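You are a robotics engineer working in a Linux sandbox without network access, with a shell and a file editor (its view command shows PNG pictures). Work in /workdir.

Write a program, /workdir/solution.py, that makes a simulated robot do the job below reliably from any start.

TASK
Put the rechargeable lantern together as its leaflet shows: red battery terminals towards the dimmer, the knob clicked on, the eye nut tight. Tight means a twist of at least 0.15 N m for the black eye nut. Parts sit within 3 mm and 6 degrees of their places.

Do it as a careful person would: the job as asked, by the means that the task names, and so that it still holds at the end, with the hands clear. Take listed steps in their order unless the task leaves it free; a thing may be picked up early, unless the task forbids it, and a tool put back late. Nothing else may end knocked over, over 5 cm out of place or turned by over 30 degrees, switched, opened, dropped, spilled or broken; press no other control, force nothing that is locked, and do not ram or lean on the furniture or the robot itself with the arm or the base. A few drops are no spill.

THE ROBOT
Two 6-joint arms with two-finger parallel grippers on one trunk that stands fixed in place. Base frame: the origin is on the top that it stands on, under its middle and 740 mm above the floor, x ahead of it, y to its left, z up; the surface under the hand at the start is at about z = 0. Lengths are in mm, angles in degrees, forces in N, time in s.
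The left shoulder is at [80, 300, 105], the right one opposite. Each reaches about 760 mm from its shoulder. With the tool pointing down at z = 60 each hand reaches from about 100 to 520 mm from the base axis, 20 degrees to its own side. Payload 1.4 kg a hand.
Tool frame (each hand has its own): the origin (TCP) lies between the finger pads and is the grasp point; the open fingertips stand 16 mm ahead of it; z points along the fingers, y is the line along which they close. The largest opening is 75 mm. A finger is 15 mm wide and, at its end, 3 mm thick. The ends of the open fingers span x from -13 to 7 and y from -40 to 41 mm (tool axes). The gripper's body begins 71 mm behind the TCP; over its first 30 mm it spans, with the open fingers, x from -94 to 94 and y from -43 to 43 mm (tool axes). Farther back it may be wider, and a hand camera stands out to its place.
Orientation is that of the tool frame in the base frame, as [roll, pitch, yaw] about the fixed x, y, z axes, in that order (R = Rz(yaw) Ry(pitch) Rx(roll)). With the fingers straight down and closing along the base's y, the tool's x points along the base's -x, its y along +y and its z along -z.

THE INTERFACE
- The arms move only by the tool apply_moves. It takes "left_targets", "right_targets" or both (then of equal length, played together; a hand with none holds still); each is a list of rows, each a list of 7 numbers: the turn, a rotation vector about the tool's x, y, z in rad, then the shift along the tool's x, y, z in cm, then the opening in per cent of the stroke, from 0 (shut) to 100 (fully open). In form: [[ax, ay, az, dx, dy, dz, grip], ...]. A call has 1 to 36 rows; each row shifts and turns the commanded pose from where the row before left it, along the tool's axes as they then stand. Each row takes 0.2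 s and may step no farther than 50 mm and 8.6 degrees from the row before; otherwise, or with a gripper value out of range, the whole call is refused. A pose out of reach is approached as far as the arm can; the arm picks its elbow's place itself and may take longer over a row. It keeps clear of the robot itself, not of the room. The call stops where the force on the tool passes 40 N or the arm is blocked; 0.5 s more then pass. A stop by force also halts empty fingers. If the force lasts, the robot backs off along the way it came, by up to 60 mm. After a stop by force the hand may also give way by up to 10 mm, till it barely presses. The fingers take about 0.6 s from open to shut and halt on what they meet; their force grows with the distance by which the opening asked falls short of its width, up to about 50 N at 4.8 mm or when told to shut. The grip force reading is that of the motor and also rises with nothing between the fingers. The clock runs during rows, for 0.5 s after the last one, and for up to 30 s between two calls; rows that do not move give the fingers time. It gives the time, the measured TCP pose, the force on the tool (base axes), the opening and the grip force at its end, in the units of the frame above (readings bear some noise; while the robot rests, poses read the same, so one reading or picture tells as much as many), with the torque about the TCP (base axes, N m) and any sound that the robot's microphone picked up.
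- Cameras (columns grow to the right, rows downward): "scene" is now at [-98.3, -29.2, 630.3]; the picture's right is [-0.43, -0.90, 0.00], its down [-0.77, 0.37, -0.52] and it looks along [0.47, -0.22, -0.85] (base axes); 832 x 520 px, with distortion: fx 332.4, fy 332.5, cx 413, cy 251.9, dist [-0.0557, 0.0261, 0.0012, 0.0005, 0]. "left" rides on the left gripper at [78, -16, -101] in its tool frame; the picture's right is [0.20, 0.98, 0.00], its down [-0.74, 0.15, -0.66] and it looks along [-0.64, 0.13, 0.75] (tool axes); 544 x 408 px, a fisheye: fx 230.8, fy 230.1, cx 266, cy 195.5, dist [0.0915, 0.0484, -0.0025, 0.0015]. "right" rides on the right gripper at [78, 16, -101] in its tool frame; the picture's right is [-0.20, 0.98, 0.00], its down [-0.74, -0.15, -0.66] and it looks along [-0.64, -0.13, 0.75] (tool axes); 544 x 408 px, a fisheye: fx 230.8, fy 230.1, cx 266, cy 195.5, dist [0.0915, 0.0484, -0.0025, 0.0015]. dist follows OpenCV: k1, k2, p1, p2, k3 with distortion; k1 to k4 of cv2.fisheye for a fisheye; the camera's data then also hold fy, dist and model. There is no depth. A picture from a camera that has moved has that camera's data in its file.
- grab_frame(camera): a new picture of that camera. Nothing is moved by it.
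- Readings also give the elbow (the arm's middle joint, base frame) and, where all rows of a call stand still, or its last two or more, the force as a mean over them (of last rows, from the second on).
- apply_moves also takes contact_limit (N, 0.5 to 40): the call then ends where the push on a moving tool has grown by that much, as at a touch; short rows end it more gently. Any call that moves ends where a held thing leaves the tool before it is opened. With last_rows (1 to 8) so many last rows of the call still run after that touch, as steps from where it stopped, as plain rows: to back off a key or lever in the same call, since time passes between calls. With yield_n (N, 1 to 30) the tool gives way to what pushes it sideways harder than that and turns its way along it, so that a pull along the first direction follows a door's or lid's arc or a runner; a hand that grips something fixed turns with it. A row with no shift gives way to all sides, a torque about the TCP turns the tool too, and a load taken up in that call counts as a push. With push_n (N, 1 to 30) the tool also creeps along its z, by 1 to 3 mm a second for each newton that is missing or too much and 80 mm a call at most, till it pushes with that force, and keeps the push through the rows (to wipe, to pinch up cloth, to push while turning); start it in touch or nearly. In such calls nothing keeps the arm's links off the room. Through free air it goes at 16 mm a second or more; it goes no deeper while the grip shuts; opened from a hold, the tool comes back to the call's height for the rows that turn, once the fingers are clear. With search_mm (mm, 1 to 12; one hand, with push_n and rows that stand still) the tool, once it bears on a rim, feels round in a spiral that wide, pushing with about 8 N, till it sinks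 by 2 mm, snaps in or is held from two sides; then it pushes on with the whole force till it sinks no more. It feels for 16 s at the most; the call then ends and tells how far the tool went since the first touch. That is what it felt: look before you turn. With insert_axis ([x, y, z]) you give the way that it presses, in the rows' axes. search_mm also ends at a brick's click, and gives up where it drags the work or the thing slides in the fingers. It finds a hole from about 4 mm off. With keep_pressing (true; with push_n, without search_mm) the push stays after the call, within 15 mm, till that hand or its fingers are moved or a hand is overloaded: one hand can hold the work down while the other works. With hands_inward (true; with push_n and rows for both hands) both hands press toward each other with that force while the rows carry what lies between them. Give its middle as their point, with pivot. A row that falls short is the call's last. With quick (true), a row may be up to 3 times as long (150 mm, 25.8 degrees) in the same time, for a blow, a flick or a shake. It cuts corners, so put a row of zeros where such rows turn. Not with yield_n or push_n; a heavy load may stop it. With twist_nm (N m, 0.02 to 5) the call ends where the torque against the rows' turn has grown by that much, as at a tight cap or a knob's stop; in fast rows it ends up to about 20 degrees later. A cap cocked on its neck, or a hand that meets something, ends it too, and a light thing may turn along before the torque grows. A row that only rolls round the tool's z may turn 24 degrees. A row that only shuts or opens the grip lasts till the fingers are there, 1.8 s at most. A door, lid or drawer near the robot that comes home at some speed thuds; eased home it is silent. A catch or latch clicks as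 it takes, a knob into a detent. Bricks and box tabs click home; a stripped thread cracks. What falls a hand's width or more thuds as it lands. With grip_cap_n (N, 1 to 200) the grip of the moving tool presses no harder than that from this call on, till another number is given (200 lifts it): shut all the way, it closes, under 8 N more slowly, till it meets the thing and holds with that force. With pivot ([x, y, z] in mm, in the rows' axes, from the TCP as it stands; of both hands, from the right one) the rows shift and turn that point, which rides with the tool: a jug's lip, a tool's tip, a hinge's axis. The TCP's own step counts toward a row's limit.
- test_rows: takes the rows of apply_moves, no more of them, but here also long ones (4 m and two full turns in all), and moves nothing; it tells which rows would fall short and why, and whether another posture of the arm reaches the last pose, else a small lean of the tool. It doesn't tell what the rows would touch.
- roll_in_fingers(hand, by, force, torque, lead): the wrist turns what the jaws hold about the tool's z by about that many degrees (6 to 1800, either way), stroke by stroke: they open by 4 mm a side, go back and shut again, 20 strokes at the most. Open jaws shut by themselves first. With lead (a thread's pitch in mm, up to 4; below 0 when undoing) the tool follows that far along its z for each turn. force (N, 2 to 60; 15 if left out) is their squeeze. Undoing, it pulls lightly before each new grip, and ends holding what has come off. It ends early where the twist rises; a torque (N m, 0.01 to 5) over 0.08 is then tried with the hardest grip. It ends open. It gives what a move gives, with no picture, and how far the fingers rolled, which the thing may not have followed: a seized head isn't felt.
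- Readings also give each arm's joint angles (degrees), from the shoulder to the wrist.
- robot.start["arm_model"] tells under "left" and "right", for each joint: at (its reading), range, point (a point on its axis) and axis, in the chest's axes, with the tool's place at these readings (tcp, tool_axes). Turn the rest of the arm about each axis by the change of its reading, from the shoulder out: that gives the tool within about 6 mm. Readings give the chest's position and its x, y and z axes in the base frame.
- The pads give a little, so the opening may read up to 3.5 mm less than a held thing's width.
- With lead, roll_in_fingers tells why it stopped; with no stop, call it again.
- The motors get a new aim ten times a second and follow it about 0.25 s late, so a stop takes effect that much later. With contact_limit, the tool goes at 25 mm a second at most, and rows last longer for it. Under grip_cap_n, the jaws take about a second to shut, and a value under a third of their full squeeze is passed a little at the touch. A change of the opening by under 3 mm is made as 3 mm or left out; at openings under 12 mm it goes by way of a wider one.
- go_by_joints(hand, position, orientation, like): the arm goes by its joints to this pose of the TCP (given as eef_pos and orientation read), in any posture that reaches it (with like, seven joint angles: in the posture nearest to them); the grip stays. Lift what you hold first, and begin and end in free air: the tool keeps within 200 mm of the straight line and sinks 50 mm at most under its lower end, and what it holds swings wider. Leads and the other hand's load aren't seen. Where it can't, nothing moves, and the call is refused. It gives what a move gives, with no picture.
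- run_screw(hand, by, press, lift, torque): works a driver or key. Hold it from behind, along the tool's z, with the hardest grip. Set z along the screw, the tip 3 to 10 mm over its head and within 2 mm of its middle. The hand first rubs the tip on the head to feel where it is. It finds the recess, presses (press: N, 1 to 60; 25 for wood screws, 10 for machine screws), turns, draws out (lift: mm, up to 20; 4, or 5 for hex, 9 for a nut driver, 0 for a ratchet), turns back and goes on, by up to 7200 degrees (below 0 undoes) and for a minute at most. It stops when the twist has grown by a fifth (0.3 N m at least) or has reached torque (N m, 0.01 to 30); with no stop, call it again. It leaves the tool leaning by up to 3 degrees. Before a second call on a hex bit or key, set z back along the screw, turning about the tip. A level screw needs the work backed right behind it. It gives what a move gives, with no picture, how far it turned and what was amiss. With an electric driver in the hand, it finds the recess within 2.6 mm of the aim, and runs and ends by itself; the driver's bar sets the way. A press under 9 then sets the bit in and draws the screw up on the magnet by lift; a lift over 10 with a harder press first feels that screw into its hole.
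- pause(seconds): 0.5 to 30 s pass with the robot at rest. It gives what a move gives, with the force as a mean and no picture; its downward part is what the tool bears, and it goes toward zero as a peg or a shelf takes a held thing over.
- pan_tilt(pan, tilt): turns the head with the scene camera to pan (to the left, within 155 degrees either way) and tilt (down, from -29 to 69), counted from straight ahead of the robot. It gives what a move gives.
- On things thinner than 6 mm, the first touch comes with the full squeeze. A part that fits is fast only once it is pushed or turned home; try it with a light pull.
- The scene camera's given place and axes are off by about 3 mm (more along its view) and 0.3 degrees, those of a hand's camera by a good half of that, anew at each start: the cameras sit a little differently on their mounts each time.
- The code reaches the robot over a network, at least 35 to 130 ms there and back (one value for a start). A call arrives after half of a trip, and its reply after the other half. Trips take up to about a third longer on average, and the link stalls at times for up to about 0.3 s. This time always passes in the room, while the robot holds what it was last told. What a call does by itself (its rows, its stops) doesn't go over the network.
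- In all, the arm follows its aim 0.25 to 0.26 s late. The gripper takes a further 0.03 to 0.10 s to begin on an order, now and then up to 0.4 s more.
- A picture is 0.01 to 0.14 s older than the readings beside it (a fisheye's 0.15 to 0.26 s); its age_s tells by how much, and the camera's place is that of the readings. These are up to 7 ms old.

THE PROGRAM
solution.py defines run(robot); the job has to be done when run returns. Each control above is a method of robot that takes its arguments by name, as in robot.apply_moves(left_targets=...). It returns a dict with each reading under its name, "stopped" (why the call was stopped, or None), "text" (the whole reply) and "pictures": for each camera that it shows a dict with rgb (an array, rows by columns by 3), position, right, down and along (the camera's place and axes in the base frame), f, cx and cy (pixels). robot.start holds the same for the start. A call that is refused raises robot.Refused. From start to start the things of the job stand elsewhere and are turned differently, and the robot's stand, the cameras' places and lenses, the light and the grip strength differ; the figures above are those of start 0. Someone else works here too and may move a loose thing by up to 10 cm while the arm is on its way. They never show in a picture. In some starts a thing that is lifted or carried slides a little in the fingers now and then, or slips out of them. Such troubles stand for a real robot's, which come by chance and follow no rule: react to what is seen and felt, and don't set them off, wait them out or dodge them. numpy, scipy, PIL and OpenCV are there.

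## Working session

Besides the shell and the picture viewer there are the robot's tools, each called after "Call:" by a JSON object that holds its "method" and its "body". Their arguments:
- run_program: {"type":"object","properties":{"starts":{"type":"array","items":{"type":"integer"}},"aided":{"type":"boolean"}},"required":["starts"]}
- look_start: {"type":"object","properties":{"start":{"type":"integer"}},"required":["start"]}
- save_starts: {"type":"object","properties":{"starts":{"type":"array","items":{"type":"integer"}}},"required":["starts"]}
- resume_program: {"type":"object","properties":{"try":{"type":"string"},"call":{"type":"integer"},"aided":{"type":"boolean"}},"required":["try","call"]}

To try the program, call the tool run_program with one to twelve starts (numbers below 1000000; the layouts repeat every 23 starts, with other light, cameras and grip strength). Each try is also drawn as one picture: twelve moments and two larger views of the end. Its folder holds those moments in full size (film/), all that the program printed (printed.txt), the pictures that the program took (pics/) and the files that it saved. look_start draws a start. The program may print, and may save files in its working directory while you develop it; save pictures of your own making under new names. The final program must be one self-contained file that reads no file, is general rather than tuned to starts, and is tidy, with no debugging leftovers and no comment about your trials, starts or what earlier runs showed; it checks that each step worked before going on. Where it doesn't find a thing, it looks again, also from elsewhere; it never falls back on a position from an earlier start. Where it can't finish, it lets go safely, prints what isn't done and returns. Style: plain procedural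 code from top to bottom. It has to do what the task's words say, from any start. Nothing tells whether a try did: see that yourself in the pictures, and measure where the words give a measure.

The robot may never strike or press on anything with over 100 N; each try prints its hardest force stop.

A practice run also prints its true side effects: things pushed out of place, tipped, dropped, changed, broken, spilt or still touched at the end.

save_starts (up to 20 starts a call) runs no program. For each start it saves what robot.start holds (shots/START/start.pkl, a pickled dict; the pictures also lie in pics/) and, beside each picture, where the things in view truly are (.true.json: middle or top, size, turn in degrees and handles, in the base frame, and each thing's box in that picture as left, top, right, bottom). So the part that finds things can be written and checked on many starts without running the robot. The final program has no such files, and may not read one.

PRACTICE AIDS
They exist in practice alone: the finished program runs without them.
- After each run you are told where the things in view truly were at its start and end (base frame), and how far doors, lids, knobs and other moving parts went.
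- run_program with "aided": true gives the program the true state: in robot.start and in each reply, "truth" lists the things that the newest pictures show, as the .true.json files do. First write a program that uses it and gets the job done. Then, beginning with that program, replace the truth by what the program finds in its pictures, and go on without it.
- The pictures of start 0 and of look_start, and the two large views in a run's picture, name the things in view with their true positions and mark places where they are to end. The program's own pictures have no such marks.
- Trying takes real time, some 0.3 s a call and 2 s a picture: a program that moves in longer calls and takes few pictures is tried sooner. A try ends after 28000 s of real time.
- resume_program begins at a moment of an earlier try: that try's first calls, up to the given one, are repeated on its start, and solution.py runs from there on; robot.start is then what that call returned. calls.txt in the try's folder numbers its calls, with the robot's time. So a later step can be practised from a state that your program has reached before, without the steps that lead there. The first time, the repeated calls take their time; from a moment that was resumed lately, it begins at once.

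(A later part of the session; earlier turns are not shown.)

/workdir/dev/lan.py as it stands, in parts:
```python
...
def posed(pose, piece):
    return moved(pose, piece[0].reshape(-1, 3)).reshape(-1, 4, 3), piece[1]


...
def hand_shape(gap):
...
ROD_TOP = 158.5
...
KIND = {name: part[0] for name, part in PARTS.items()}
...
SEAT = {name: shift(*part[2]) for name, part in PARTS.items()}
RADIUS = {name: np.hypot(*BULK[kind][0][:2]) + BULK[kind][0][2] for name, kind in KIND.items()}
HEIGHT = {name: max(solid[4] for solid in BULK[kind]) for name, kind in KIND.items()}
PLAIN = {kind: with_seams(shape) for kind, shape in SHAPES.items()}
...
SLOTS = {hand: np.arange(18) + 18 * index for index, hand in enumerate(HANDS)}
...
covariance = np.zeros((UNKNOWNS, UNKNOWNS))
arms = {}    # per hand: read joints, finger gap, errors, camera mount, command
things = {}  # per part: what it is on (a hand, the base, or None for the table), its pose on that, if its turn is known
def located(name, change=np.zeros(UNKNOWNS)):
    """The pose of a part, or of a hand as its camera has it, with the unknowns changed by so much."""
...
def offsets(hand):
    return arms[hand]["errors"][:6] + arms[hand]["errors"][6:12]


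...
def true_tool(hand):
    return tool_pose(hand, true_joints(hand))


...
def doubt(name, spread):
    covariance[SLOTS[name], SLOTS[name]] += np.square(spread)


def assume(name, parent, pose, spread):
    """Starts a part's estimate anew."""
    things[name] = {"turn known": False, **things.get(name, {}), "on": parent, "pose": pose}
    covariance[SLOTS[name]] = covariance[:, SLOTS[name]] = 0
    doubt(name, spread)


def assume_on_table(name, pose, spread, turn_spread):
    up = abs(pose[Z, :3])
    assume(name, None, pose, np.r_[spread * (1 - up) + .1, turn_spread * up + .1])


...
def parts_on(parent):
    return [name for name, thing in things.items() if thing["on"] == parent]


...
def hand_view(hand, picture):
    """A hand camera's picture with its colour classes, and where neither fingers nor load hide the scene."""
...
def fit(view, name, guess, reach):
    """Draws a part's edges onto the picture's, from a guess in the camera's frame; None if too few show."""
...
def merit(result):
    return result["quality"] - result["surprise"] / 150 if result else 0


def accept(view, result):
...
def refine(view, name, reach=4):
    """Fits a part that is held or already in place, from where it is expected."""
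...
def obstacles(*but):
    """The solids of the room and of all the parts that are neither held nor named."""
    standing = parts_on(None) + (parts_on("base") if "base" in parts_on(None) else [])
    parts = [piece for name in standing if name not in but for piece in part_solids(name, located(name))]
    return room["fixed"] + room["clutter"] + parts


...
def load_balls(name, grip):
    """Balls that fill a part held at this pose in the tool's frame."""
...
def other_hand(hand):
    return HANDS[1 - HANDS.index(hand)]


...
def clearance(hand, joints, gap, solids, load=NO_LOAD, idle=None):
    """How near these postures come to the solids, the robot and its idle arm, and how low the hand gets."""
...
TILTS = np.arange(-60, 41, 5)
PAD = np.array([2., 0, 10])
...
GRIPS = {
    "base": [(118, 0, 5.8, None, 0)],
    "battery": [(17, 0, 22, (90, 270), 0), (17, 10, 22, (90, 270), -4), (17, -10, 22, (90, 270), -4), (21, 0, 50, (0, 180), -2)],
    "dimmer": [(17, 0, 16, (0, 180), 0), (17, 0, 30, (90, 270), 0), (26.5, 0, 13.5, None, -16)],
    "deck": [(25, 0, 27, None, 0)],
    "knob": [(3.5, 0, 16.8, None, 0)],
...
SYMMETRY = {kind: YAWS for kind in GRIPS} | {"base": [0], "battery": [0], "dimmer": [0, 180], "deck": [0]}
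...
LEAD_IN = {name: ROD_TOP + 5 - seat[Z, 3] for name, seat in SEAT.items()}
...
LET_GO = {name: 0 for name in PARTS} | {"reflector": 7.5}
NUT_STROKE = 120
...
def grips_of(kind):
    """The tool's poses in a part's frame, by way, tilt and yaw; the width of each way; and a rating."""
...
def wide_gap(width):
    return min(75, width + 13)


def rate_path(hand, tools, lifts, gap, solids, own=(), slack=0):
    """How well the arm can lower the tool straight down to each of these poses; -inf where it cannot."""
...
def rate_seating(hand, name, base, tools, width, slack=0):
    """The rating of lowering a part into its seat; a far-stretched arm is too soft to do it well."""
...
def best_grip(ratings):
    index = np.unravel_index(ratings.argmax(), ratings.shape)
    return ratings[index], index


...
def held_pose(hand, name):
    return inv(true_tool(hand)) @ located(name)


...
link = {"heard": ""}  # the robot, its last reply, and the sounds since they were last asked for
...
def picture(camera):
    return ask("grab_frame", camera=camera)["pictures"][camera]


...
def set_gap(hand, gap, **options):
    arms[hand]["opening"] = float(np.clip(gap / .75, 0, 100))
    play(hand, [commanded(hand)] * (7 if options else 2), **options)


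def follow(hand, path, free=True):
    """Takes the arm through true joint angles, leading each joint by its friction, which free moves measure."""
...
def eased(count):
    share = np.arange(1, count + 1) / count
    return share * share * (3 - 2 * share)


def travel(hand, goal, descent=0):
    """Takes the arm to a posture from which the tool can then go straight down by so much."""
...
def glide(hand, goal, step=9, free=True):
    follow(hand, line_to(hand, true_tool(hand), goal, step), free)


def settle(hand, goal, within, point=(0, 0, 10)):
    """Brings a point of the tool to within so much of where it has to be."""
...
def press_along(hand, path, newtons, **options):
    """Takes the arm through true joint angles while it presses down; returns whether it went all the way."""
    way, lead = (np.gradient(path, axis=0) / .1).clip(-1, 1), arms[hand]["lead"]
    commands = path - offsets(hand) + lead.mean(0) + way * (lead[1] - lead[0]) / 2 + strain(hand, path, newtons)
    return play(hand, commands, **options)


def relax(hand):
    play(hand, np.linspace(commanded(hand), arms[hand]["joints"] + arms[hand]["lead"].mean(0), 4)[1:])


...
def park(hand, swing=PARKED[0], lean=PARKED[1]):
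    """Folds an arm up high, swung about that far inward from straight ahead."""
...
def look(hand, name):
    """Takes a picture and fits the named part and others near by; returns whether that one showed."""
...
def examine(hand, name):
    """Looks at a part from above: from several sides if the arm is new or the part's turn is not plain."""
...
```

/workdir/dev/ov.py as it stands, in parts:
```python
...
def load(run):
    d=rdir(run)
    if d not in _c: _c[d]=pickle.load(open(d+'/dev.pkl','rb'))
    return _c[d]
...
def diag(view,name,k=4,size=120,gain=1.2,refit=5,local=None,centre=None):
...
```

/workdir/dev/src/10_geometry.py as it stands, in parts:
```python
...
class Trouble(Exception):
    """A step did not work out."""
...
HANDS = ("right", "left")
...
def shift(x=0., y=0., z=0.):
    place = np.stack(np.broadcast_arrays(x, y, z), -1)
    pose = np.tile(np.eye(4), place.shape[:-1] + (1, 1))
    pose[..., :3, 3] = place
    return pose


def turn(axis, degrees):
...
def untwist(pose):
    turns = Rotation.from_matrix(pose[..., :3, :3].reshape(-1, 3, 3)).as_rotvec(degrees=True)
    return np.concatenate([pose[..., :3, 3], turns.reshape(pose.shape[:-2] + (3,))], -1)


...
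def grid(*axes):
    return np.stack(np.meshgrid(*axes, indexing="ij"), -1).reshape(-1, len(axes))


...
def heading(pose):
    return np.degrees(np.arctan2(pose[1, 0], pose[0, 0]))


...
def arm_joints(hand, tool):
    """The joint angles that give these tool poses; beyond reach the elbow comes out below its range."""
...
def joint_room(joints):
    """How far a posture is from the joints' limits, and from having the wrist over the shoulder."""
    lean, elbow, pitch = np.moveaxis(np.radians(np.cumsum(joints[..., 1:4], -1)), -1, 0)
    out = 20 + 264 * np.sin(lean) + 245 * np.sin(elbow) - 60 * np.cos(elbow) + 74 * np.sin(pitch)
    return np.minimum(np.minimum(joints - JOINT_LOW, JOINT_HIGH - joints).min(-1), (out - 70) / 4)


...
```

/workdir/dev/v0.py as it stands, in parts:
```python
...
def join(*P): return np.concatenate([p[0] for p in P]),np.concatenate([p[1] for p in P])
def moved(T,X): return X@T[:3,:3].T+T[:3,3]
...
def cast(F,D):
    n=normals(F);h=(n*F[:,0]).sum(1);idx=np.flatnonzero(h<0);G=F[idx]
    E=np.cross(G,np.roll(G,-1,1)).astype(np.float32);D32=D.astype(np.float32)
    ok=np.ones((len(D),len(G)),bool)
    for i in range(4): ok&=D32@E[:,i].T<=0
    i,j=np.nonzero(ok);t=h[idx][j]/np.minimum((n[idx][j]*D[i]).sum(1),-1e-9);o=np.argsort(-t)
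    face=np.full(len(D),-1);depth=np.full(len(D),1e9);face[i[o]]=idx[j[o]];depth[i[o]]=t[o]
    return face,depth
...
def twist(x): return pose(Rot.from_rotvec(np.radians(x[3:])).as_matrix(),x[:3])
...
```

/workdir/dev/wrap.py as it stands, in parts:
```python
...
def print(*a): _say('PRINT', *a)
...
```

```bash
cd /workdir/dev; cat > /tmp/a.py <<'E'
import sys; sys.path.insert(0,'/workdir/dev')
from ov import *
r,a,b,h,w=sys.argv[1],int(sys.argv[2]),int(sys.argv[3]),sys.argv[4],sys.argv[5]
for n,k,kw,c in load(r)['calls']:
    t=c.get('truth')
    if t and a<=n<=b and h+'_eef_pos' in c:
        x=min([x for x in t if w in x['name']],key=lambda x:norm(np.array(x['centre'])-c[h+'_eef_pos']))
        B=[x for x in t if 'base' in x['name']]
        print(n,x['centre'],x['yaw'],x['tilt'],x['foot_top_z'],B and (B[0]['centre'][:2],B[0]['yaw']),c[h+'_eef_pos'],c[h+'_ft_force'])
E
cp /tmp/a.py fz.py; python3 fz.py 20_65 262 332 right battery; python3 fz.py 20_65 192 206 right battery;  python3 fz.py 20_48 150 162 right battery
```

```text
262 [230.0, -101.0, 38.0] 93.0 2 [20.0, 55.0] ([231.0, -74.0], 91.0) [228.9, -104.7, 55.9] [0.5, -1.6, -3.5]
263 [227.0, -102.0, 34.0] 93.0 3 [16.0, 52.0] ([231.0, -74.0], 91.0) [225.5, -105.8, 52.0] [2.7, 0.6, 0.1]
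264 [227.0, -102.0, 34.0] 93.0 3 [16.0, 52.0] ([231.0, -74.0], 91.0) [226.5, -105.9, 52.4] [-2.4, -0.4, -1.9]
265 [230.0, -100.0, 32.0] 93.0 2 [15.0, 50.0] ([231.0, -74.0], 91.0) [229.5, -104.9, 50.4] [-2.3, 0.1, 0.2]
266 [229.0, -99.0, 30.0] 93.0 2 [12.0, 48.0] ([231.0, -74.0], 91.0) [228.6, -103.8, 48.1] [-0.8, -0.6, 0.2]
267 [229.0, -99.0, 30.0] 93.0 2 [12.0, 48.0] ([231.0, -74.0], 91.0) [229.2, -104.2, 48.1] [1.9, -0.4, 1.4]
268 [228.0, -100.0, 32.0] 93.0 2 [14.0, 50.0] ([231.0, -74.0], 91.0) [228.5, -104.7, 49.8] [0.3, 0.1, -2.7]
269 [229.0, -99.0, 30.0] 93.0 2 [12.0, 48.0] ([231.0, -74.0], 91.0) [229.3, -104.5, 47.9] [-0.8, 0.4, 1.0]
270 [228.0, -100.0, 32.0] 93.0 2 [14.0, 49.0] ([231.0, -74.0], 91.0) [227.6, -105.1, 49.7] [0.7, 0.0, -2.8]
271 [229.0, -99.0, 30.0] 93.0 2 [13.0, 48.0] ([231.0, -74.0], 91.0) [229.2, -104.4, 48.0] [-1.6, -0.9, 2.4]
272 [228.0, -100.0, 31.0] 93.0 2 [13.0, 49.0] ([231.0, -74.0], 91.0) [226.8, -104.2, 49.5] [0.5, -0.9, -3.7]
273 [229.0, -99.0, 30.0] 93.0 2 [12.0, 48.0] ([231.0, -74.0], 91.0) [228.9, -104.5, 47.7] [-0.9, 0.2, 0.9]
274 [227.0, -101.0, 32.0] 93.0 3 [14.0, 50.0] ([231.0, -74.0], 91.0) [227.7, -105.4, 50.2] [-1.0, 1.5, -2.5]
275 [230.0, -101.0, 31.0] 93.0 2 [13.0, 49.0] ([231.0, -74.0], 91.0) [230.2, -105.8, 48.6] [-1.2, 0.4, 3.7]
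276 [230.0, -101.0, 31.0] 93.0 3 [13.0, 49.0] ([231.0, -74.0], 91.0) [228.7, -105.1, 49.4] [-0.5, -0.4, -2.2]
277 [233.0, -98.0, 32.0] 93.0 2 [14.0, 49.0] ([231.0, -74.0], 91.0) [231.0, -102.3, 49.1] [0.2, -2.0, 1.5]
278 [228.0, -102.0, 31.0] 93.0 2 [13.0, 49.0] ([231.0, -74.0], 91.0) [227.0, -106.0, 49.1] [2.9, 0.6, -0.2]
279 [229.0, -99.0, 30.0] 93.0 2 [12.0, 48.0] ([231.0, -74.0], 91.0) [228.1, -103.5, 47.8] [0.9, -1.9, 2.6]
280 [229.0, -101.0, 31.0] 93.0 3 [13.0, 49.0] ([231.0, -74.0], 91.0) [228.9, -105.4, 49.5] [-2.9, -0.4, -1.9]
281 [232.0, -98.0, 32.0] 93.0 2 [14.0, 49.0] ([231.0, -74.0], 91.0) [230.7, -102.8, 49.5] [-1.1, -1.5, 2.6]
282 [229.0, -100.0, 32.0] 93.0 2 [14.0, 49.0] ([231.0, -74.0], 91.0) [227.6, -103.7, 49.7] [3.1, 0.0, -0.3]
283 [229.0, -99.0, 30.0] 93.0 3 [12.0, 48.0] ([231.0, -74.0], 91.0) [228.7, -103.5, 47.6] [-0.8, -0.9, 2.8]
284 [228.0, -101.0, 31.0] 93.0 3 [13.0, 49.0] ([231.0, -74.0], 91.0) [227.6, -105.8, 49.6] [0.5, 1.1, -1.7]
285 [230.0, -101.0, 31.0] 93.0 2 [13.0, 49.0] ([231.0, -74.0], 91.0) [229.7, -105.6, 48.6] [0.0, -0.5, 2.6]
286 [230.0, -101.0, 31.0] 93.0 2 [13.0, 49.0] ([231.0, -74.0], 91.0) [228.8, -105.0, 49.4] [-2.5, -1.3, -1.0]
287 [230.0, -100.0, 31.0] 93.0 2 [13.0, 49.0] ([231.0, -74.0], 91.0) [228.9, -104.4, 48.6] [-2.6, -2.3, 3.4]
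288 [227.0, -100.0, 32.0] 93.0 3 [14.0, 50.0] ([231.0, -74.0], 91.0) [226.1, -104.2, 50.1] [1.8, 0.1, -3.1]
289 [228.0, -99.0, 30.0] 93.0 3 [12.0, 48.0] ([231.0, -74.0], 91.0) [228.0, -104.1, 48.1] [-0.8, -0.5, 1.2]
290 [229.0, -100.0, 33.0] 93.0 3 [15.0, 51.0] ([231.0, -74.0], 91.0) [229.0, -105.0, 51.4] [-0.4, 1.4, -3.5]
291 [230.0, -99.0, 31.0] 93.0 2 [14.0, 49.0] ([231.0, -74.0], 91.0) [230.0, -104.1, 49.2] [-0.4, 0.2, 2.6]
292 [230.0, -99.0, 31.0] 93.0 2 [14.0, 49.0] ([231.0, -74.0], 91.0) [228.7, -103.1, 49.7] [-0.3, -0.9, -3.2]
293 [233.0, -97.0, 32.0] 93.0 2 [14.0, 50.0] ([231.0, -74.0], 91.0) [231.4, -101.4, 49.4] [-0.1, -0.7, 2.7]
294 [228.0, -100.0, 31.0] 94.0 2 [14.0, 49.0] ([231.0, -74.0], 91.0) [227.2, -104.8, 49.3] [2.6, 1.5, -0.5]
295 [229.0, -99.0, 30.0] 93.0 2 [13.0, 48.0] ([231.0, -74.0], 91.0) [228.3, -104.0, 48.3] [-0.4, -0.3, 0.1]
296 [229.0, -100.0, 31.0] 93.0 3 [13.0, 49.0] ([231.0, -74.0], 91.0) [228.7, -104.6, 49.3] [-3.6, 0.5, -2.0]
297 [230.0, -99.0, 30.0] 93.0 2 [13.0, 48.0] ([231.0, -74.0], 91.0) [229.7, -104.0, 48.3] [0.4, 0.5, 0.8]
298 [228.0, -99.0, 33.0] 93.0 3 [15.0, 51.0] ([231.0, -74.0], 91.0) [227.1, -102.8, 50.7] [2.2, -0.9, -1.8]
299 [229.0, -99.0, 31.0] 93.0 3 [13.0, 49.0] ([231.0, -74.0], 91.0) [228.0, -103.0, 48.5] [0.1, -1.2, 2.5]
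300 [228.0, -101.0, 31.0] 93.0 3 [14.0, 49.0] ([231.0, -74.0], 91.0) [227.6, -105.5, 49.7] [0.5, 1.7, -3.1]
301 [231.0, -99.0, 31.0] 93.0 2 [14.0, 49.0] ([231.0, -74.0], 91.0) [230.7, -103.5, 49.3] [0.7, 0.1, 1.6]
302 [232.0, -98.0, 32.0] 93.0 2 [14.0, 50.0] ([231.0, -74.0], 91.0) [230.7, -101.8, 49.8] [-1.8, -0.8, -0.5]
303 [233.0, -97.0, 32.0] 93.0 2 [14.0, 49.0] ([231.0, -74.0], 91.0) [232.0, -101.5, 49.5] [1.0, -0.3, 1.9]
304 [228.0, -100.0, 34.0] 93.0 3 [16.0, 51.0] ([231.0, -74.0], 91.0) [228.1, -104.7, 51.5] [2.5, 0.6, -0.4]
305 [229.0, -100.0, 31.0] 93.0 3 [13.0, 48.0] ([231.0, -74.0], 91.0) [227.7, -103.7, 48.3] [0.4, -0.7, 0.6]
306 [229.0, -102.0, 31.0] 93.0 3 [13.0, 49.0] ([231.0, -74.0], 91.0) [229.0, -106.7, 49.1] [-2.0, 1.2, -2.5]
307 [232.0, -100.0, 32.0] 93.0 2 [14.0, 49.0] ([231.0, -74.0], 91.0) [231.8, -104.8, 49.0] [-0.1, 0.1, 3.0]
308 [229.0, -100.0, 33.0] 93.0 2 [16.0, 51.0] ([231.0, -74.0], 91.0) [228.2, -103.7, 51.5] [2.2, -0.8, -2.4]
309 [229.0, -99.0, 30.0] 93.0 3 [12.0, 47.0] ([231.0, -74.0], 91.0) [228.1, -102.9, 47.5] [0.5, -1.9, 0.8]
310 [227.0, -102.0, 33.0] 94.0 3 [15.0, 51.0] ([231.0, -74.0], 91.0) [227.6, -106.7, 51.2] [-1.2, 0.8, -3.3]
311 [228.0, -102.0, 32.0] 93.0 2 [14.0, 49.0] ([231.0, -74.0], 91.0) [227.5, -106.4, 49.6] [1.0, 0.8, -0.5]
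312 [230.0, -101.0, 31.0] 93.0 3 [13.0, 49.0] ([231.0, -74.0], 91.0) [229.1, -104.2, 49.3] [-2.2, -0.6, -1.7]
313 [231.0, -98.0, 32.0] 93.0 2 [14.0, 49.0] ([231.0, -74.0], 91.0) [230.2, -102.7, 49.5] [-3.0, -1.7, 3.5]
314 [228.0, -98.0, 34.0] 93.0 2 [16.0, 52.0] ([231.0, -74.0], 91.0) [226.6, -102.0, 52.3] [3.4, 0.8, -1.2]
315 [228.0, -99.0, 30.0] 93.0 3 [13.0, 48.0] ([231.0, -74.0], 91.0) [227.5, -103.0, 48.3] [-0.1, -1.4, 1.6]
316 [228.0, -102.0, 32.0] 93.0 3 [14.0, 50.0] ([231.0, -74.0], 91.0) [227.8, -106.5, 50.1] [-1.6, 0.6, -2.5]
317 [232.0, -100.0, 32.0] 93.0 3 [14.0, 49.0] ([231.0, -74.0], 91.0) [231.5, -104.9, 49.4] [-0.7, 0.7, 2.9]
318 [230.0, -100.0, 32.0] 93.0 3 [14.0, 50.0] ([231.0, -74.0], 91.0) [228.8, -104.2, 50.4] [0.0, -1.2, -3.4]
319 [233.0, -98.0, 31.0] 93.0 2 [14.0, 49.0] ([231.0, -74.0], 91.0) [231.4, -102.1, 49.2] [1.0, -1.2, 1.2]
320 [226.0, -103.0, 34.0] 93.0 3 [16.0, 52.0] ([231.0, -74.0], 91.0) [224.8, -106.8, 52.1] [3.0, -0.3, -0.9]
321 [229.0, -101.0, 31.0] 93.0 3 [13.0, 49.0] ([231.0, -74.0], 91.0) [228.1, -105.2, 48.6] [-1.3, 0.9, 1.9]
322 [229.0, -101.0, 32.0] 93.0 3 [14.0, 50.0] ([231.0, -74.0], 91.0) [229.1, -106.3, 49.9] [-2.5, 0.5, -2.3]
323 [230.0, -102.0, 31.0] 93.0 3 [13.0, 49.0] ([231.0, -74.0], 91.0) [230.2, -106.8, 48.8] [-1.2, 0.0, 2.6]
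324 [229.0, -100.0, 35.0] 93.0 3 [18.0, 53.0] ([231.0, -74.0], 91.0) [228.1, -104.1, 53.4] [1.4, -1.6, -0.1]
325 [229.0, -99.0, 29.0] 93.0 3 [11.0, 47.0] ([231.0, -74.0], 91.0) [227.3, -102.6, 47.4] [1.2, -0.9, 1.7]
326 [229.0, -99.0, 29.0] 92.0 3 [11.0, 47.0] ([231.0, -74.0], 91.0) [227.5, -102.6, 46.9] [-2.7, -0.3, 1.1]
327 [229.0, -99.0, 29.0] 92.0 3 [11.0, 47.0] ([231.0, -74.0], 91.0) [227.6, -102.8, 46.4] [-1.2, -1.6, 2.6]
328 [229.0, -99.0, 24.0] 92.0 3 [6.0, 41.0] ([231.0, -73.0], 92.0) [228.1, -102.6, 41.3] [2.2, -1.3, 4.3]
329 [229.0, -99.0, 24.0] 92.0 3 [6.0, 41.0] ([231.0, -73.0], 92.0) [228.6, -102.9, 41.5] [-1.2, 0.4, -0.9]
330 [229.0, -99.0, 24.0] 92.0 3 [6.0, 41.0] ([231.0, -73.0], 92.0) [228.8, -101.9, 42.0] [-0.3, 0.0, -1.2]
331 [229.0, -99.0, 24.0] 92.0 3 [6.0, 42.0] ([231.0, -73.0], 92.0) [231.4, -99.5, 88.9] [1.0, -0.2, -2.1]
332 [229.0, -99.0, 24.0] 92.0 3 [6.0, 42.0] ([231.0, -73.0], 92.0) [215.5, -137.1, 136.9] [-0.7, -0.1, -2.0]
193 [228.0, -48.0, 36.0] 91.0 2 [19.0, 54.0] ([231.0, -74.0], 91.0) [214.3, -50.7, 56.9] [-0.1, 2.1, -0.2]
194 [228.0, -48.0, 35.0] 91.0 2 [17.0, 53.0] ([231.0, -74.0], 91.0) [213.2, -50.6, 55.6] [-0.8, -3.2, -1.6]
195 [228.0, -48.0, 33.0] 91.0 2 [15.0, 51.0] ([231.0, -74.0], 91.0) [213.8, -50.4, 53.4] [1.3, -0.6, 1.4]
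196 [227.0, -49.0, 31.0] 91.0 2 [13.0, 49.0] ([231.0, -74.0], 91.0) [213.1, -51.1, 51.1] [0.7, 1.2, 2.7]
197 [227.0, -49.0, 31.0] 91.0 2 [13.0, 49.0] ([231.0, -74.0], 91.0) [213.3, -51.1, 51.1] [-0.1, 1.6, 4.8]
198 [227.0, -49.0, 34.0] 91.0 2 [16.0, 52.0] ([231.0, -74.0], 91.0) [212.9, -51.7, 54.4] [1.2, 0.8, -2.3]
199 [227.0, -50.0, 31.0] 91.0 2 [13.0, 49.0] ([231.0, -74.0], 91.0) [212.1, -52.3, 51.0] [0.5, -2.7, 3.1]
200 [227.0, -49.0, 32.0] 91.0 2 [14.0, 50.0] ([231.0, -74.0], 91.0) [213.8, -52.2, 52.1] [-2.3, -1.9, -1.9]
201 [228.0, -47.0, 29.0] 91.0 2 [11.0, 47.0] ([231.0, -74.0], 91.0) [213.8, -50.0, 48.9] [-0.2, 0.4, 1.3]
202 [227.0, -47.0, 27.0] 91.0 2 [10.0, 45.0] ([231.0, -74.0], 91.0) [214.1, -50.5, 47.4] [0.0, 0.7, 0.2]
203 [228.0, -47.0, 22.0] 91.0 2 [4.0, 40.0] ([231.0, -74.0], 91.0) [213.6, -50.1, 42.2] [1.2, -1.1, 1.9]
204 [228.0, -48.0, 22.0] 91.0 2 [4.0, 40.0] ([231.0, -74.0], 91.0) [213.7, -50.2, 42.5] [0.2, -2.2, -1.3]
205 [228.0, -48.0, 22.0] 91.0 2 [4.0, 40.0] ([231.0, -74.0], 91.0) [213.3, -49.8, 42.9] [-0.8, -1.5, -1.4]
206 [228.0, -48.0, 22.0] 91.0 2 [4.0, 40.0] ([231.0, -74.0], 91.0) [214.4, -49.1, 90.4] [0.0, 0.4, -2.3]
150 [402.0, -180.0, 33.0] -138.0 0 [16.0, 51.0] ([381.0, -195.0], -138.0) [412.0, -188.8, 48.8] [-3.9, -0.4, -1.5]
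151 [402.0, -180.0, 34.0] -138.0 0 [16.0, 51.0] ([381.0, -195.0], -138.0) [412.3, -188.7, 50.1] [0.4, 0.4, -3.0]
152 [404.0, -179.0, 37.0] -138.0 1 [20.0, 55.0] ([381.0, -195.0], -138.0) [413.8, -187.9, 53.4] [-1.0, -0.6, -2.5]
153 [403.0, -179.0, 36.0] -138.0 0 [19.0, 54.0] ([381.0, -195.0], -138.0) [413.6, -187.7, 52.6] [3.4, 0.1, -0.4]
154 [402.0, -179.0, 35.0] -138.0 0 [18.0, 53.0] ([381.0, -195.0], -138.0) [413.1, -187.9, 50.9] [1.4, -0.2, 0.2]
155 [403.0, -179.0, 34.0] -138.0 0 [17.0, 52.0] ([381.0, -195.0], -138.0) [413.4, -188.5, 49.7] [0.5, -0.2, 1.0]
156 [402.0, -179.0, 30.0] -138.0 0 [13.0, 47.0] ([381.0, -195.0], -138.0) [413.0, -188.1, 45.5] [-0.5, 0.8, 0.3]
157 [402.0, -179.0, 28.0] -138.0 0 [11.0, 45.0] ([381.0, -195.0], -138.0) [413.3, -188.7, 43.6] [2.9, 0.0, -1.3]
158 [402.0, -179.0, 27.0] -138.0 0 [10.0, 45.0] ([381.0, -195.0], -138.0) [412.8, -187.9, 43.4] [2.3, 0.3, -0.5]
159 [402.0, -180.0, 24.0] -138.0 0 [7.0, 41.0] ([381.0, -195.0], -138.0) [413.2, -188.3, 39.1] [-1.0, -0.2, 0.6]
160 [402.0, -180.0, 24.0] -138.0 0 [7.0, 41.0] ([381.0, -195.0], -138.0) [413.5, -188.3, 39.8] [4.1, 0.6, 1.0]
161 [402.0, -180.0, 24.0] -138.0 0 [7.0, 41.0] ([381.0, -195.0], -138.0) [413.1, -188.3, 40.0] [-0.4, 0.1, 0.9]
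162 [402.0, -180.0, 24.0] -138.0 0 [7.0, 41.0] ([381.0, -195.0], -138.0) [411.5, -188.0, 86.4] [-0.1, -0.5, -1.5]
```

```bash
cd /workdir/dev; cat > src/85_handle.py <<'E'
# ---------------------------------------------------------------- picking and placing

GRIP_FORCE = 35
# Where a part may meet a rim: the height above its seat, and how widely it then feels by shifting and by turning.
RIMS = {"battery": [(10, .35, .9)], "dimmer": [(10, .4, 1.2)], "deck": [(113, .5, 0), (13, .1, 2)], "knob": [(9, .45, 0)],
        "reflector": [(11, .45, 0)], "column": [(99.5, .45, 0)], "globe": [(10, .45, 0)],
        "hood": [(32, .45, 0), (5, .35, 0)], "nut": [(6, .45, 0)]}
PUSH = {"battery": 21, "dimmer": 13, "knob": 21}  # N that press a part home while it is held
THREAD_PITCH, THREAD_USED = 1., 5.
TIGHT = .22  # N m beyond the twist of the running nut


def close_on(hand, name, width):
    set_gap(hand, 0, grip_cap_n=GRIP_FORCE)
    arms[hand]["hold"] = arms[hand]["gap"]
    if abs(arms[hand]["gap"] + 1 - width) > 4:
        raise Trouble(f"the fingers did not close on the {name}")


def lost_hold(hand):
    return arms[hand]["gap"] < .6 * arms[hand]["hold"]


def pick(hand, name, grip):
    """Picks a part up; returns False, with nothing done, if it is no longer where the grip was planned for."""
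    poses, widths, _ = grips_of(KIND[name])
    tool, width, planned = poses[grip], widths[grip[0]], located(name)
    set_gap(hand, wide_gap(width))
    travel(hand, arm_joints(hand, shift(z=55) @ planned @ tool), 55)
    for lift in (25, 0):
        shown = look(hand, name)
        moved_by = untwist(inv(planned) @ located(name))
        if not shown or norm(moved_by[:3]) > 12 or norm(moved_by[3:]) > 12:
            return False
        settle(hand, shift(z=lift) @ located(name) @ tool, 2 if lift else 1.1)
    refine(hand_view(hand, picture(hand)), name, 6)
    close_on(hand, name, width)
    # The fingers centre what they close on and square it with their faces.
    astray = untwist(shift(*-PAD) @ held_pose(hand, name) @ tool @ shift(*PAD))
    held = shift(*PAD) @ twist(astray * [1, 0, 1, 0, 1, GRIPS[KIND[name]][grip[0]][3] is None]) @ shift(*-PAD) @ inv(tool)
    assume(name, hand, inv(located(hand)) @ true_tool(hand) @ held, [.9, .9, .7, .6, .6, .8])
    glide(hand, shift(z=55) @ true_tool(hand))
    check_hold(hand, name)
    return True


def check_hold(hand, name):
    """Measures how a part lies in the fingers, where it may have slid or turned; returns the picture's view."""
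    if lost_hold(hand):
        raise Trouble(f"the {name} slipped out of the fingers")
    view = hand_view(hand, picture(hand))
    doubt(name, [.2, .2, .3, .3, .3, .3])
    before, pose, pad = covariance.copy(), located(name), true_tool(hand) @ shift(*PAD)
    slides = [pad @ shift(x, 0, z) @ turn(Y, lean) @ inv(pad) @ pose
              for x, z, lean in grid([0, -4, 4], [0, 5, -3], [0, -5, 5]) if not x * lean]
    spins = [pose @ turn(Z, degrees) for degrees in (-12, -6, 6, 12) if KIND[name] in ("dimmer", "deck")]
    swings = [pad @ shift(z=z) @ turn(Y, lean) @ inv(pad) @ pose for z, lean in grid([0, 8], range(-40, 41, 10))]
    best, chosen = .4, (before, None)
    for guesses, slide, lean, cost in (([pose], 0, 0, 0), (slides + spins, 4, 3, .15), (swings, 6, 20, .3)):
        if best < .9 - cost:
            steps = twist(1e-3 * np.diag([.75 * slide, slide / 40, slide, slide / 8, lean, slide / 8]))
            play_room = untwist(inv(pose) @ pad @ steps @ inv(pad) @ pose) / 1e-3
            covariance[np.ix_(SLOTS[name], SLOTS[name])] += play_room.T @ play_room + np.diag([0, 0, 0, 0, 0, slide ** 2])
            for guess in guesses:
                result = fit(view, name, inv(view["pose"]) @ guess, 6 if slide else 4)
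                if merit(result) - cost > best:
                    best, chosen = merit(result) - cost, (covariance.copy(), result)
    covariance[:] = chosen[0]
    if chosen[1]:
        accept(view, chosen[1])
    return view


def shown_share(hand, tool, points):
    """How many of these points the hand's camera would see past the fingers and their load."""
    camera = tool @ inv(true_tool(hand)) @ located(hand) @ arms[hand]["mount"]
    shapes = [posed(inv(camera) @ tool, hand_shape(arms[hand]["gap"]))]
    shapes += [posed(inv(camera) @ tool @ held_pose(hand, name), PLAIN[KIND[name]]) for name in parts_on(hand)]
    local = moved(inv(camera), points)
    directions = local / norm(local, axis=1, keepdims=True)
    return np.mean((cast(join(*shapes)[0], directions)[0] < 0) & (directions[:, Z] > .6) & (abs(directions[:, Y]) < .7))


def seat_tool(hand, name, degrees):
    """The tool's pose that puts a held part in its seat, turned by so much."""
    place = located("base") @ SEAT[name]
    if name == "knob":
        place = located("deck") @ inv(SEAT["deck"]) @ SEAT[name]
    if name == "deck":
        place = place @ turn(Z, np.degrees(things["dimmer"]["pose"][X, 3] / -SEAT["dimmer"][Y, 3]))
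    return place @ turn(Z, degrees) @ inv(held_pose(hand, name))


def lookout(hand, name, above):
    """A posture near a pose of the tool, if it can be with the load over the rod's top, from which the base shows."""
    rim = moved(turn(Z, np.arange(0, 360, 20)), np.array([[RADIUS["base"], 0, 22.]]))[:, 0]
    marks = moved(located("base"), np.r_[rim, grid([0], [0], range(70, 160, 15))])
    rise = ROD_TOP + 5 - SEAT[name][Z, 3] - LEAD_IN[name]
    steps = grid([0, -50, 50, -100, 100], [0, -50, 50, -100, 100], np.unique([0, rise]))
    tools = shift(*steps.T) @ above
    joints = arm_joints(hand, tools)
    near = clearance(hand, joints, arms[hand]["gap"], obstacles(), load_balls(name, held_pose(hand, name)))[0]
    rating = np.array([min(shown_share(hand, tool, marks), .6) for tool in tools]) - norm(steps - [0, 0, rise], axis=1) / 1000
    rating[1:] -= 9 * ((joint_room(joints - offsets(hand)) < 2) | (near < min(8, near[0])))[1:]
    return joints[rating.argmax()]


def approach_seat(hand, name):
    """Carries a part to above its seat, looking at the base on the way; returns the turn that suits the arm best."""
    for _ in range(4):
        base, turns = located("base"), np.array(SYMMETRY[KIND[name]])
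        ratings = rate_seating(hand, name, base, turn(Z, turns) @ inv(held_pose(hand, name)), arms[hand]["gap"], 2.5)
        if not np.isfinite(ratings.max()):
            raise Trouble(f"the {name} cannot be seated as it is held")
        degrees = turns[ratings.argmax()] + NUT_STROKE / 2 * (name == "nut")
        travel(hand, lookout(hand, name, shift(z=LEAD_IN[name]) @ seat_tool(hand, name, degrees)))
        check_hold(hand, name)
        if look(hand, "base") and things["base"]["turn known"] and norm(untwist(inv(base) @ located("base"))) < 10:
            above = shift(z=LEAD_IN[name]) @ seat_tool(hand, name, degrees)
            travel(hand, arm_joints(hand, above), LEAD_IN[name] - LET_GO[name])
            return degrees
    raise Trouble("the base does not show")


def height_over(hand, tool):
    return true_tool(hand)[Z, 3] - tool[Z, 3]


def sink(hand, tool, height, step=8, slack=2.4):
    """Lowers the hand to a height over a pose in short steps; returns whether nothing held it up."""
    aim = height_over(hand, tool)
    while aim > height:
        aim = max(height, aim - step)
        glide(hand, shift(z=aim) @ tool, 4, free=False)
        if height_over(hand, tool) > aim + slack:
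            return False
    return True


def feel_in(hand, name, tool, rim, sideways, swing):
    """Taps round a rim, ever wider and firmer, until the part goes past it; returns the pose that it went in on, or None."""
    for _ in range(12):
        if sink(hand, tool, rim + 3, slack=5):
            break
    if sink(hand, tool, rim - 6, 2.5) or height_over(hand, tool) < 2.8:
        return tool
    centre, touches = held_pose(hand, name), []
    for tap in range(1, 37):
        touches.append(height_over(hand, tool))
        level, angle = np.median(touches), 2.4 * tap
        step = tap ** .5 * np.array([sideways * np.cos(angle), sideways * np.sin(angle), 0, 0, 0, swing * np.sin(1.9 * tap)])
        trial = tool @ centre @ twist(step) @ inv(centre)
        glide(hand, shift(z=level + 2) @ trial, free=False)
        glide(hand, shift(z=level - 3 - tap / 12) @ trial, 4, free=False)
        if height_over(hand, tool) < level - 1:
            sink(hand, trial, level - 7, 2.5, 3.5)
            if height_over(hand, tool) < level - 3:
                return trial
    return None


def rub(hand, radius):
    """Circles with a light push, so that a part that hangs on an edge drops in."""
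    angle = np.linspace(0, 4 * np.pi, 25)
    out = radius * np.sin(angle / 4)
    press_along(hand, arm_joints(hand, shift(out * np.cos(angle), out * np.sin(angle)) @ true_tool(hand)), 4)


def clicked():
    return "snap" in link["heard"]


def press_home(hand, most):
    """Presses down ever harder, up to so many newtons or until something clicks."""
    start = true_tool(hand)
    for newtons in range(5, most + 1, 4):
        if not clicked():
            press_along(hand, arm_joints(hand, shift(z=[min(0, height_over(hand, start))] * 2) @ start), newtons)
    relax(hand)


def line_up(hand, name, degrees):
    """Holds a part just over the first rim on its way; returns the tool's pose at the seat."""
    foot, rim = held_pose(hand, name)[:3, 3], RIMS[KIND[name]][0][0]
    settle(hand, shift(z=rim + 5) @ seat_tool(hand, name, degrees), 2, foot)
    refine(check_hold(hand, name), "base")
    tool = seat_tool(hand, name, degrees)
    settle(hand, shift(z=rim + 3) @ tool, .8, foot)
    return tool


def push_in(hand, name, tool):
    """Takes a part past its rims and presses it home; returns whether it got past them."""
    link["heard"] = ""
    for rim in RIMS[KIND[name]]:
        tool = feel_in(hand, name, tool, *rim)
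        if tool is None:
            return False
    if LET_GO[name]:
        for _ in range(3):
            if height_over(hand, tool) < LET_GO[name] - 1:
                glide(hand, shift(z=LET_GO[name]) @ tool, free=False)
        return True
    for _ in range(12):
        if sink(hand, tool, -2.5, slack=4) or height_over(hand, tool) < 5:
            break
        rub(hand, 1.5)
    if KIND[name] in PUSH:
        press_home(hand, PUSH[KIND[name]])
    elif height_over(hand, tool) > 1.5:
        rub(hand, 1.5)
    relax(hand)
    return True


def seat(hand, name):
    """Lowers a held part into its seat; returns the pose that it has there on the base."""
    degrees = approach_seat(hand, name)
    if name == "nut":
        sink(hand, line_up(hand, name, degrees), 3, 2.5)
        rub(hand, 2.5)
        turn_nut(hand, inv(held_pose(hand, name)), [])
        return shift(z=THREAD_USED) @ SEAT[name]
    for _ in range(3):
        if push_in(hand, name, line_up(hand, name, degrees)):
            refine(check_hold(hand, name), "base")
            error = untwist(inv(located("base") @ SEAT[name] @ turn(Z, degrees)) @ located(name))
            if clicked() or error[Z] < LET_GO[name] + 4 + RADIUS[name] / 20 and norm(error[3:5]) < 7:
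                return SEAT[name] @ turn(Z, degrees)
        glide(hand, shift(z=max(0, RIMS[KIND[name]][0][0] + 5 + SEAT[name][Z, 3] - located(name)[Z, 3])) @ true_tool(hand), free=False)
    raise Trouble(f"the {name} does not go into its seat")


def press_knob():
    """Presses on the knob's top with the shut fingertips."""
    poses, _, rating = grips_of("knob")
    knob = shift(z=HEIGHT["knob"] - GRIPS["knob"][0][0]) @ located("knob")
    ratings = [rating[0] - abs(TILTS)[:, None] + rate_path(hand, knob @ poses[0], (0, 15, 30), 0, obstacles("knob")) for hand in HANDS]
    hand, tool = handiest("knob", ratings, poses[0])
    tips = moved(tool, np.array([(PAD[X], 0, 16)]))[0]
    tool = located("knob") @ shift(-tips[X], -tips[Y], HEIGHT["knob"] - GRIPS["knob"][0][0]) @ tool
    set_gap(hand, 0, grip_cap_n=GRIP_FORCE)
    travel(hand, arm_joints(hand, shift(z=30) @ tool), 30)
    settle(hand, shift(z=10) @ tool, 1)
    sink(hand, tool, -1, 3)
    press_home(hand, 33)
    glide(hand, shift(z=30) @ true_tool(hand))


def handiest(name, ratings, tools):
    """Gets the hand ready that is rated best for a part on the lantern; returns it and its tool's pose."""
    rating, (index, *grip) = best_grip(np.array([value - 6 * (not arms[hand]["calibrated"]) for hand, value in zip(HANDS, ratings)]))
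    if not np.isfinite(rating):
        raise Trouble(f"no hand can reach the {name}")
    park(other_hand(HANDS[index]))
    examine(HANDS[index], "base")
    return HANDS[index], tools[tuple(grip)]


def turn_nut(hand, grip, strokes):
    """One stroke clockwise, pressing so that the lantern stays; returns the twists on the way and their rise over the free strokes'."""
    start, twists = true_tool(hand), []
    centre = shift(*(start @ inv(grip))[:3, 3])
    running = np.median(strokes[:10], 0) if len(strokes) > 2 else np.full(NUT_STROKE // 15, .15)
    for first in range(0, NUT_STROKE, 15):
        press_along(hand, arm_joints(hand, centre @ turn(Z, -np.linspace(first, first + 15, 4)) @ inv(centre) @ start), 9)
        twists.append(link["reply"][hand + "_torque"][Z])
        rise = np.array(twists) - running[:len(twists)]
        if rise[-1] > TIGHT or rise[-2:].sum() > TIGHT * 1.2:
            break
    return twists, rise[-1]


def tighten():
    """Screws the nut down until a fresh grip meets the full twist at once."""
    (poses,), (width,), (rating,) = grips_of("nut")
    hand, grip = handiest("nut", [rating + rate_seating(hand, "nut", located("base"), poses, width, 1) for hand in HANDS], poses)
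    grip = turn(Z, heading(located("base")) + NUT_STROKE / 2) @ shift(z=2) @ grip
    set_gap(hand, width + 10)
    travel(hand, arm_joints(hand, shift(*located("nut")[:3, 3] + [0, 0, 35]) @ grip), 35)
    strokes, force = [], GRIP_FORCE
    for _ in range(36):
        refine(hand_view(hand, picture(hand)), "base")
        settle(hand, shift(*located("nut")[:3, 3]) @ grip, 1)
        set_gap(hand, 0, grip_cap_n=force)
        if abs(arms[hand]["gap"] + 1 - width) > 4:
            raise Trouble("the fingers did not close on the nut")
        twists, rise = turn_nut(hand, grip, strokes)
        if len(twists) == NUT_STROKE // 15:
            strokes.append(twists)
        elif rise < TIGHT:
            force = 200
        relax(hand)
        set_gap(hand, width + 10)
        height = max(0, things["nut"]["pose"][Z, 3] - SEAT["nut"][Z, 3] - THREAD_PITCH * len(twists) * 15 / 360) * (len(twists) > 1)
        assume("nut", "base", shift(z=height) @ SEAT["nut"], [.2, .2, .3, .2, .2, .1])
        if len(twists) == 1:
            return glide(hand, shift(z=35) @ true_tool(hand))
        doubt("base", [1, 1, 0, 0, 0, 2])
        back = turn(Z, heading(true_tool(hand) @ inv(grip)) * (1 - eased(16)))
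        follow(hand, arm_joints(hand, shift(*located("nut")[:3, 3]) @ back @ grip))
    raise Trouble("the nut does not come tight")


def let_go(hand):
    """Opens the fingers a little, but does not leave them wedged against what is round them."""
    relax(hand)
    gap = arms[hand]["gap"] + 6.5
    set_gap(hand, gap)
    if arms[hand]["gap"] < min(gap, 75) - 2.5:
        set_gap(hand, arms[hand]["gap"] - .5)


def put_down(hand, name, goal):
    travel(hand, arm_joints(hand, shift(z=55) @ goal @ inv(held_pose(hand, name))), 55)
    check_hold(hand, name)
    tool = goal @ inv(held_pose(hand, name))
    settle(hand, shift(z=6) @ tool, 1.5)
    sink(hand, tool, -2)
    let_go(hand)
    assume_on_table(name, goal, 2, 2)
    glide(hand, shift(z=55) @ true_tool(hand))


def back_off(hand):
    """Lifts the hand straight up until it and its load are clear of all things, or as far as it reaches."""
    load = [load_balls(name, held_pose(hand, name)) for name in parts_on(hand)]
    joints = arm_joints(hand, shift(z=np.arange(0, 165, 5.)) @ true_tool(hand))
    joints = joints[:np.append(joint_room(joints - offsets(hand)) > -1, False).argmin()]
    if len(joints) > 1:
        clear = np.minimum(*clearance(hand, joints, arms[hand]["gap"], obstacles(), *load)) > 12
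        follow(hand, joints[:1 + np.append(clear[:-1], True).argmax()])
E
SKIP='park\(|-> True $|look\(|travel\(.*miss|sight\(.*-> True|^  File|^ |locate\(|back_off|examine\(|place_part\(|approach_seat\(|seat\(|errors|pick\(|set_gap|settle|refine' W=230 ./lg 20_48 800 1000; grep turn_nut ../runs/020_start47/log.txt | sed 's/  */ /g' | cut -c60-220;  grep -h turn_nut ../runs/01[5-9]*/log.txt | sed 's/  */ /g' | cut -c50-220 | tail -32
```

```text
[ 809] turn_nut(right,<-0.5,2.8,21.6,100>,..) -> (0.1,0.1,0.1,0.1,0.1,0.1) [0.08 0.09 0.08 0.08 0.1 0.08 0.09 0.11] z 178.5 [([382.0, -198.0, 171.0], -175.0, 0)]
[ 824] turn_nut(right,<-0.5,2.8,21.6,100>,..) -> (0.1,0.1,0.1,0.1,0.1,0.1) [0.11 0.08 0.1 0.07 0.15 0.09 0.08 0.05] z 178.9 [([382.0, -198.0, 171.0], 65.0, 0)]
[ 841] turn_nut(right,<-0.5,2.8,21.6,100>,..) -> (0.1,0.1,0.1,0.1,0.1,0.1) [0.08 0.08 0.11 0.08 0.06 0.12 0.09 0. ] z 178.1 [([382.0, -198.0, 170.0], -54.0, 0)]
[ 855] turn_nut(right,<-0.5,2.8,21.6,100>,..) -> (0.1,0.1,0.1,0.1,0.1,0.1) [0.1 0.09 0.06 0.1 0.1 0.08 0.08 0.05] z 179.4 [([382.0, -198.0, 170.0], -173.0, 0)]
[ 871] turn_nut(right,<-0.5,2.8,21.6,100>,..) -> (0.1,0.1,0.1,0.1,0.1,0.1) [0.09 0.11 0.1 0.07 0.09 0.09 0.12 0.07] z 178.0 [([382.0, -198.0, 170.0], 68.0, 0)]
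[ 887] turn_nut(right,<-0.5,2.8,21.6,100>,..) -> (0.1,0.1,0.1,0.1,0.1,0.1) [0.06 0.1 0.1 0.09 0.1 0.11 0.03 0.1 ] z 178.5 [([382.0, -199.0, 169.0], -51.0, 0)]
[ 902] turn_nut(right,<-0.5,2.8,21.6,100>,..) -> (0.1,0.1,0.1,0.1,0.1,0.1) [0.09 0.08 0.09 0.06 0.09 0.09 0.06 0.07] z 178.0 [([383.0, -199.0, 169.0], -170.0, 0)]
[ 916] turn_nut(right,<-0.5,2.8,21.6,100>,..) -> (0.1,0.1,0.1,0.1,0.1,0.1) [0.09 0.11 0.12 0.11 0.07 0.07 0.08 0.1 ] z 177.2 [([383.0, -199.0, 169.0], 70.0, 0)]
[ 930] turn_nut(right,<-0.5,2.8,21.6,100>,..) -> (0.1,0.1,0.1,0.1,0.1,0.1) [0.1 0.08 0.06 0.09 0.06 0.11 0.1 0.07] z 177.2 [([383.0, -200.0, 168.0], -49.0, 0)]
[ 944] turn_nut(right,<-0.5,2.8,21.6,100>,..) -> (0.1,0.1,0.1,0.1,0.1,0.1) [0.08 0.08 0.15 0.11 0.07 0.08 0.1 0.08] z 176.9 [([382.0, -200.0, 168.0], -168.0, 0)]
[ 958] turn_nut(right,<-0.5,2.8,21.6,100>,..) -> (0.1,0.1,0.1,0.1,0.1,0.1) [0.13 0.09 0.08 0.08 0.1 0.1 0.07 0.08] z 176.1 [([383.0, -200.0, 168.0], 75.0, 0)]
[ 975] turn_nut(right,<-0.5,2.8,21.6,100>,..) -> (0.1,0.1,0.1,0.1,0.1,0.1) [0.09 0.1 0.11 0.12 0.06 0.08 0.09 0.12] z 176.2 [([383.0, -200.0, 167.0], -44.0, 0)]
[ 984] turn_nut(right,<-0.5,2.8,21.6,100>,..) -> (0.1,0.2,0.3) [0.13 0.24 0.29] z 176.5 [([383.0, -200.0, 167.0], -87.0, 0)]
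[ 993] turn_nut(right,<-0.5,2.8,21.6,100>,..) -> (0.4) [0.39] z 175.5 [([381.0, -202.0, 167.0], -100.0, 0)]
[ 998] TRUTH [('tern base', [381.0, -202.0, 79.0], -144.0, 0, [0.0, 159.0]), ('k eye nut', [381.0, -202.0, 167.0], -100.0, 0, [152.0, 183.0])]
[ 998] PRINT The lantern is together.
,0.1,0.0,0.1) [0.05 0.04 0.04 0.06 0.04 0.06 0.05 0.03] z 177.8 [([329.0, -146.0, 173.0], -64.0, 0)]
,0.1,0.1,0.1) [0.06 0.08 0.09 0.11 0.09 0.09 0.04 0.09] z 181.1 [([329.0, -146.0, 173.0], 176.0, 0)]
,0.1,0.1,0.0) [0.06 0.09 0.07 0.08 0.12 0.04 0.07 0.09] z 182.5 [([329.0, -146.0, 172.0], 55.0, 0)]
,0.1,0.1,0.1) [0.08 0.06 0.08 0.1 0.05 0.07 0.08 0.09] z 182.2 [([329.0, -146.0, 172.0], -65.0, 0)]
,0.0,0.1,0.1) [0.07 0.03 0.05 0.01 0.07 0.07 0.07 0.1 ] z 183.3 [([329.0, -146.0, 172.0], 172.0, 0)]
,0.1,0.1,0.1) [0.07 0.09 0.1 0.1 0.09 0.09 0.06 0.1 ] z 182.3 [([329.0, -146.0, 171.0], 50.0, 0)]
,0.1,0.1,0.1) [0.06 0.07 0.06 0.1 0.07 0.08 0.06 0.07] z 181.3 [([329.0, -146.0, 171.0], -70.0, 0)]
,0.1,0.1,0.1) [0.07 0.08 0.05 0.06 0.09 0.11 0.07 0.04] z 182.8 [([329.0, -146.0, 171.0], 170.0, 0)]
,0.1,0.1,0.1) [0.06 0.07 0.03 0.1 0.09 0.06 0.07 0.05] z 180.8 [([329.0, -146.0, 170.0], 50.0, 0)]
,0.1,0.1,0.1) [0.11 0.06 0.04 0.11 0.07 0.07 0.12 0.03] z 180.5 [([329.0, -147.0, 170.0], -71.0, 0)]
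,0.1,0.0,0.1) [0.08 0.05 0.1 0.07 0.04 0.05 0.06 0.09] z 180.2 [([328.0, -147.0, 170.0], 169.0, 0)]
,0.1,0.1,0.1) [0.1 0.04 0.09 0.07 0.07 0.1 0.06 0.06] z 179.8 [([328.0, -147.0, 169.0], 49.0, 0)]
,0.0,0.1,0.0) [0.07 0.05 0.07 0.04 0.07 0.04 0.08 0.04] z 179.1 [([328.0, -147.0, 169.0], -72.0, 0)]
,0.1,0.1,0.1) [0.07 0.1 0.09 0.06 0.08 0.08 0.06 0.05] z 180.0 [([328.0, -147.0, 169.0], 169.0, 0)]
,0.0,0.1,0.1) [0.07 0.06 0.1 0.04 0.1 0.08 0.06 0.09] z 179.0 [([328.0, -147.0, 168.0], 49.0, 0)]
,0.1,0.1,0.1) [0.06 0.05 0.07 0.07 0.09 0.09 0.1 0.06] z 178.6 [([328.0, -147.0, 168.0], -71.0, 0)]
,0.1,0.1,0.1) [0.07 0.09 0.06 0.11 0.07 0.07 0.06 0.11] z 178.3 [([328.0, -147.0, 168.0], 169.0, 0)]
,0.1,0.0,0.1) [0.08 0.07 0.05 0.07 0.02 0.07 0.08 0.19] z 177.8 [([328.0, -147.0, 167.0], 49.0, 0)]
.21 0.36] z 177.8 [([329.0, -147.0, 167.0], 25.0, 0)]
```

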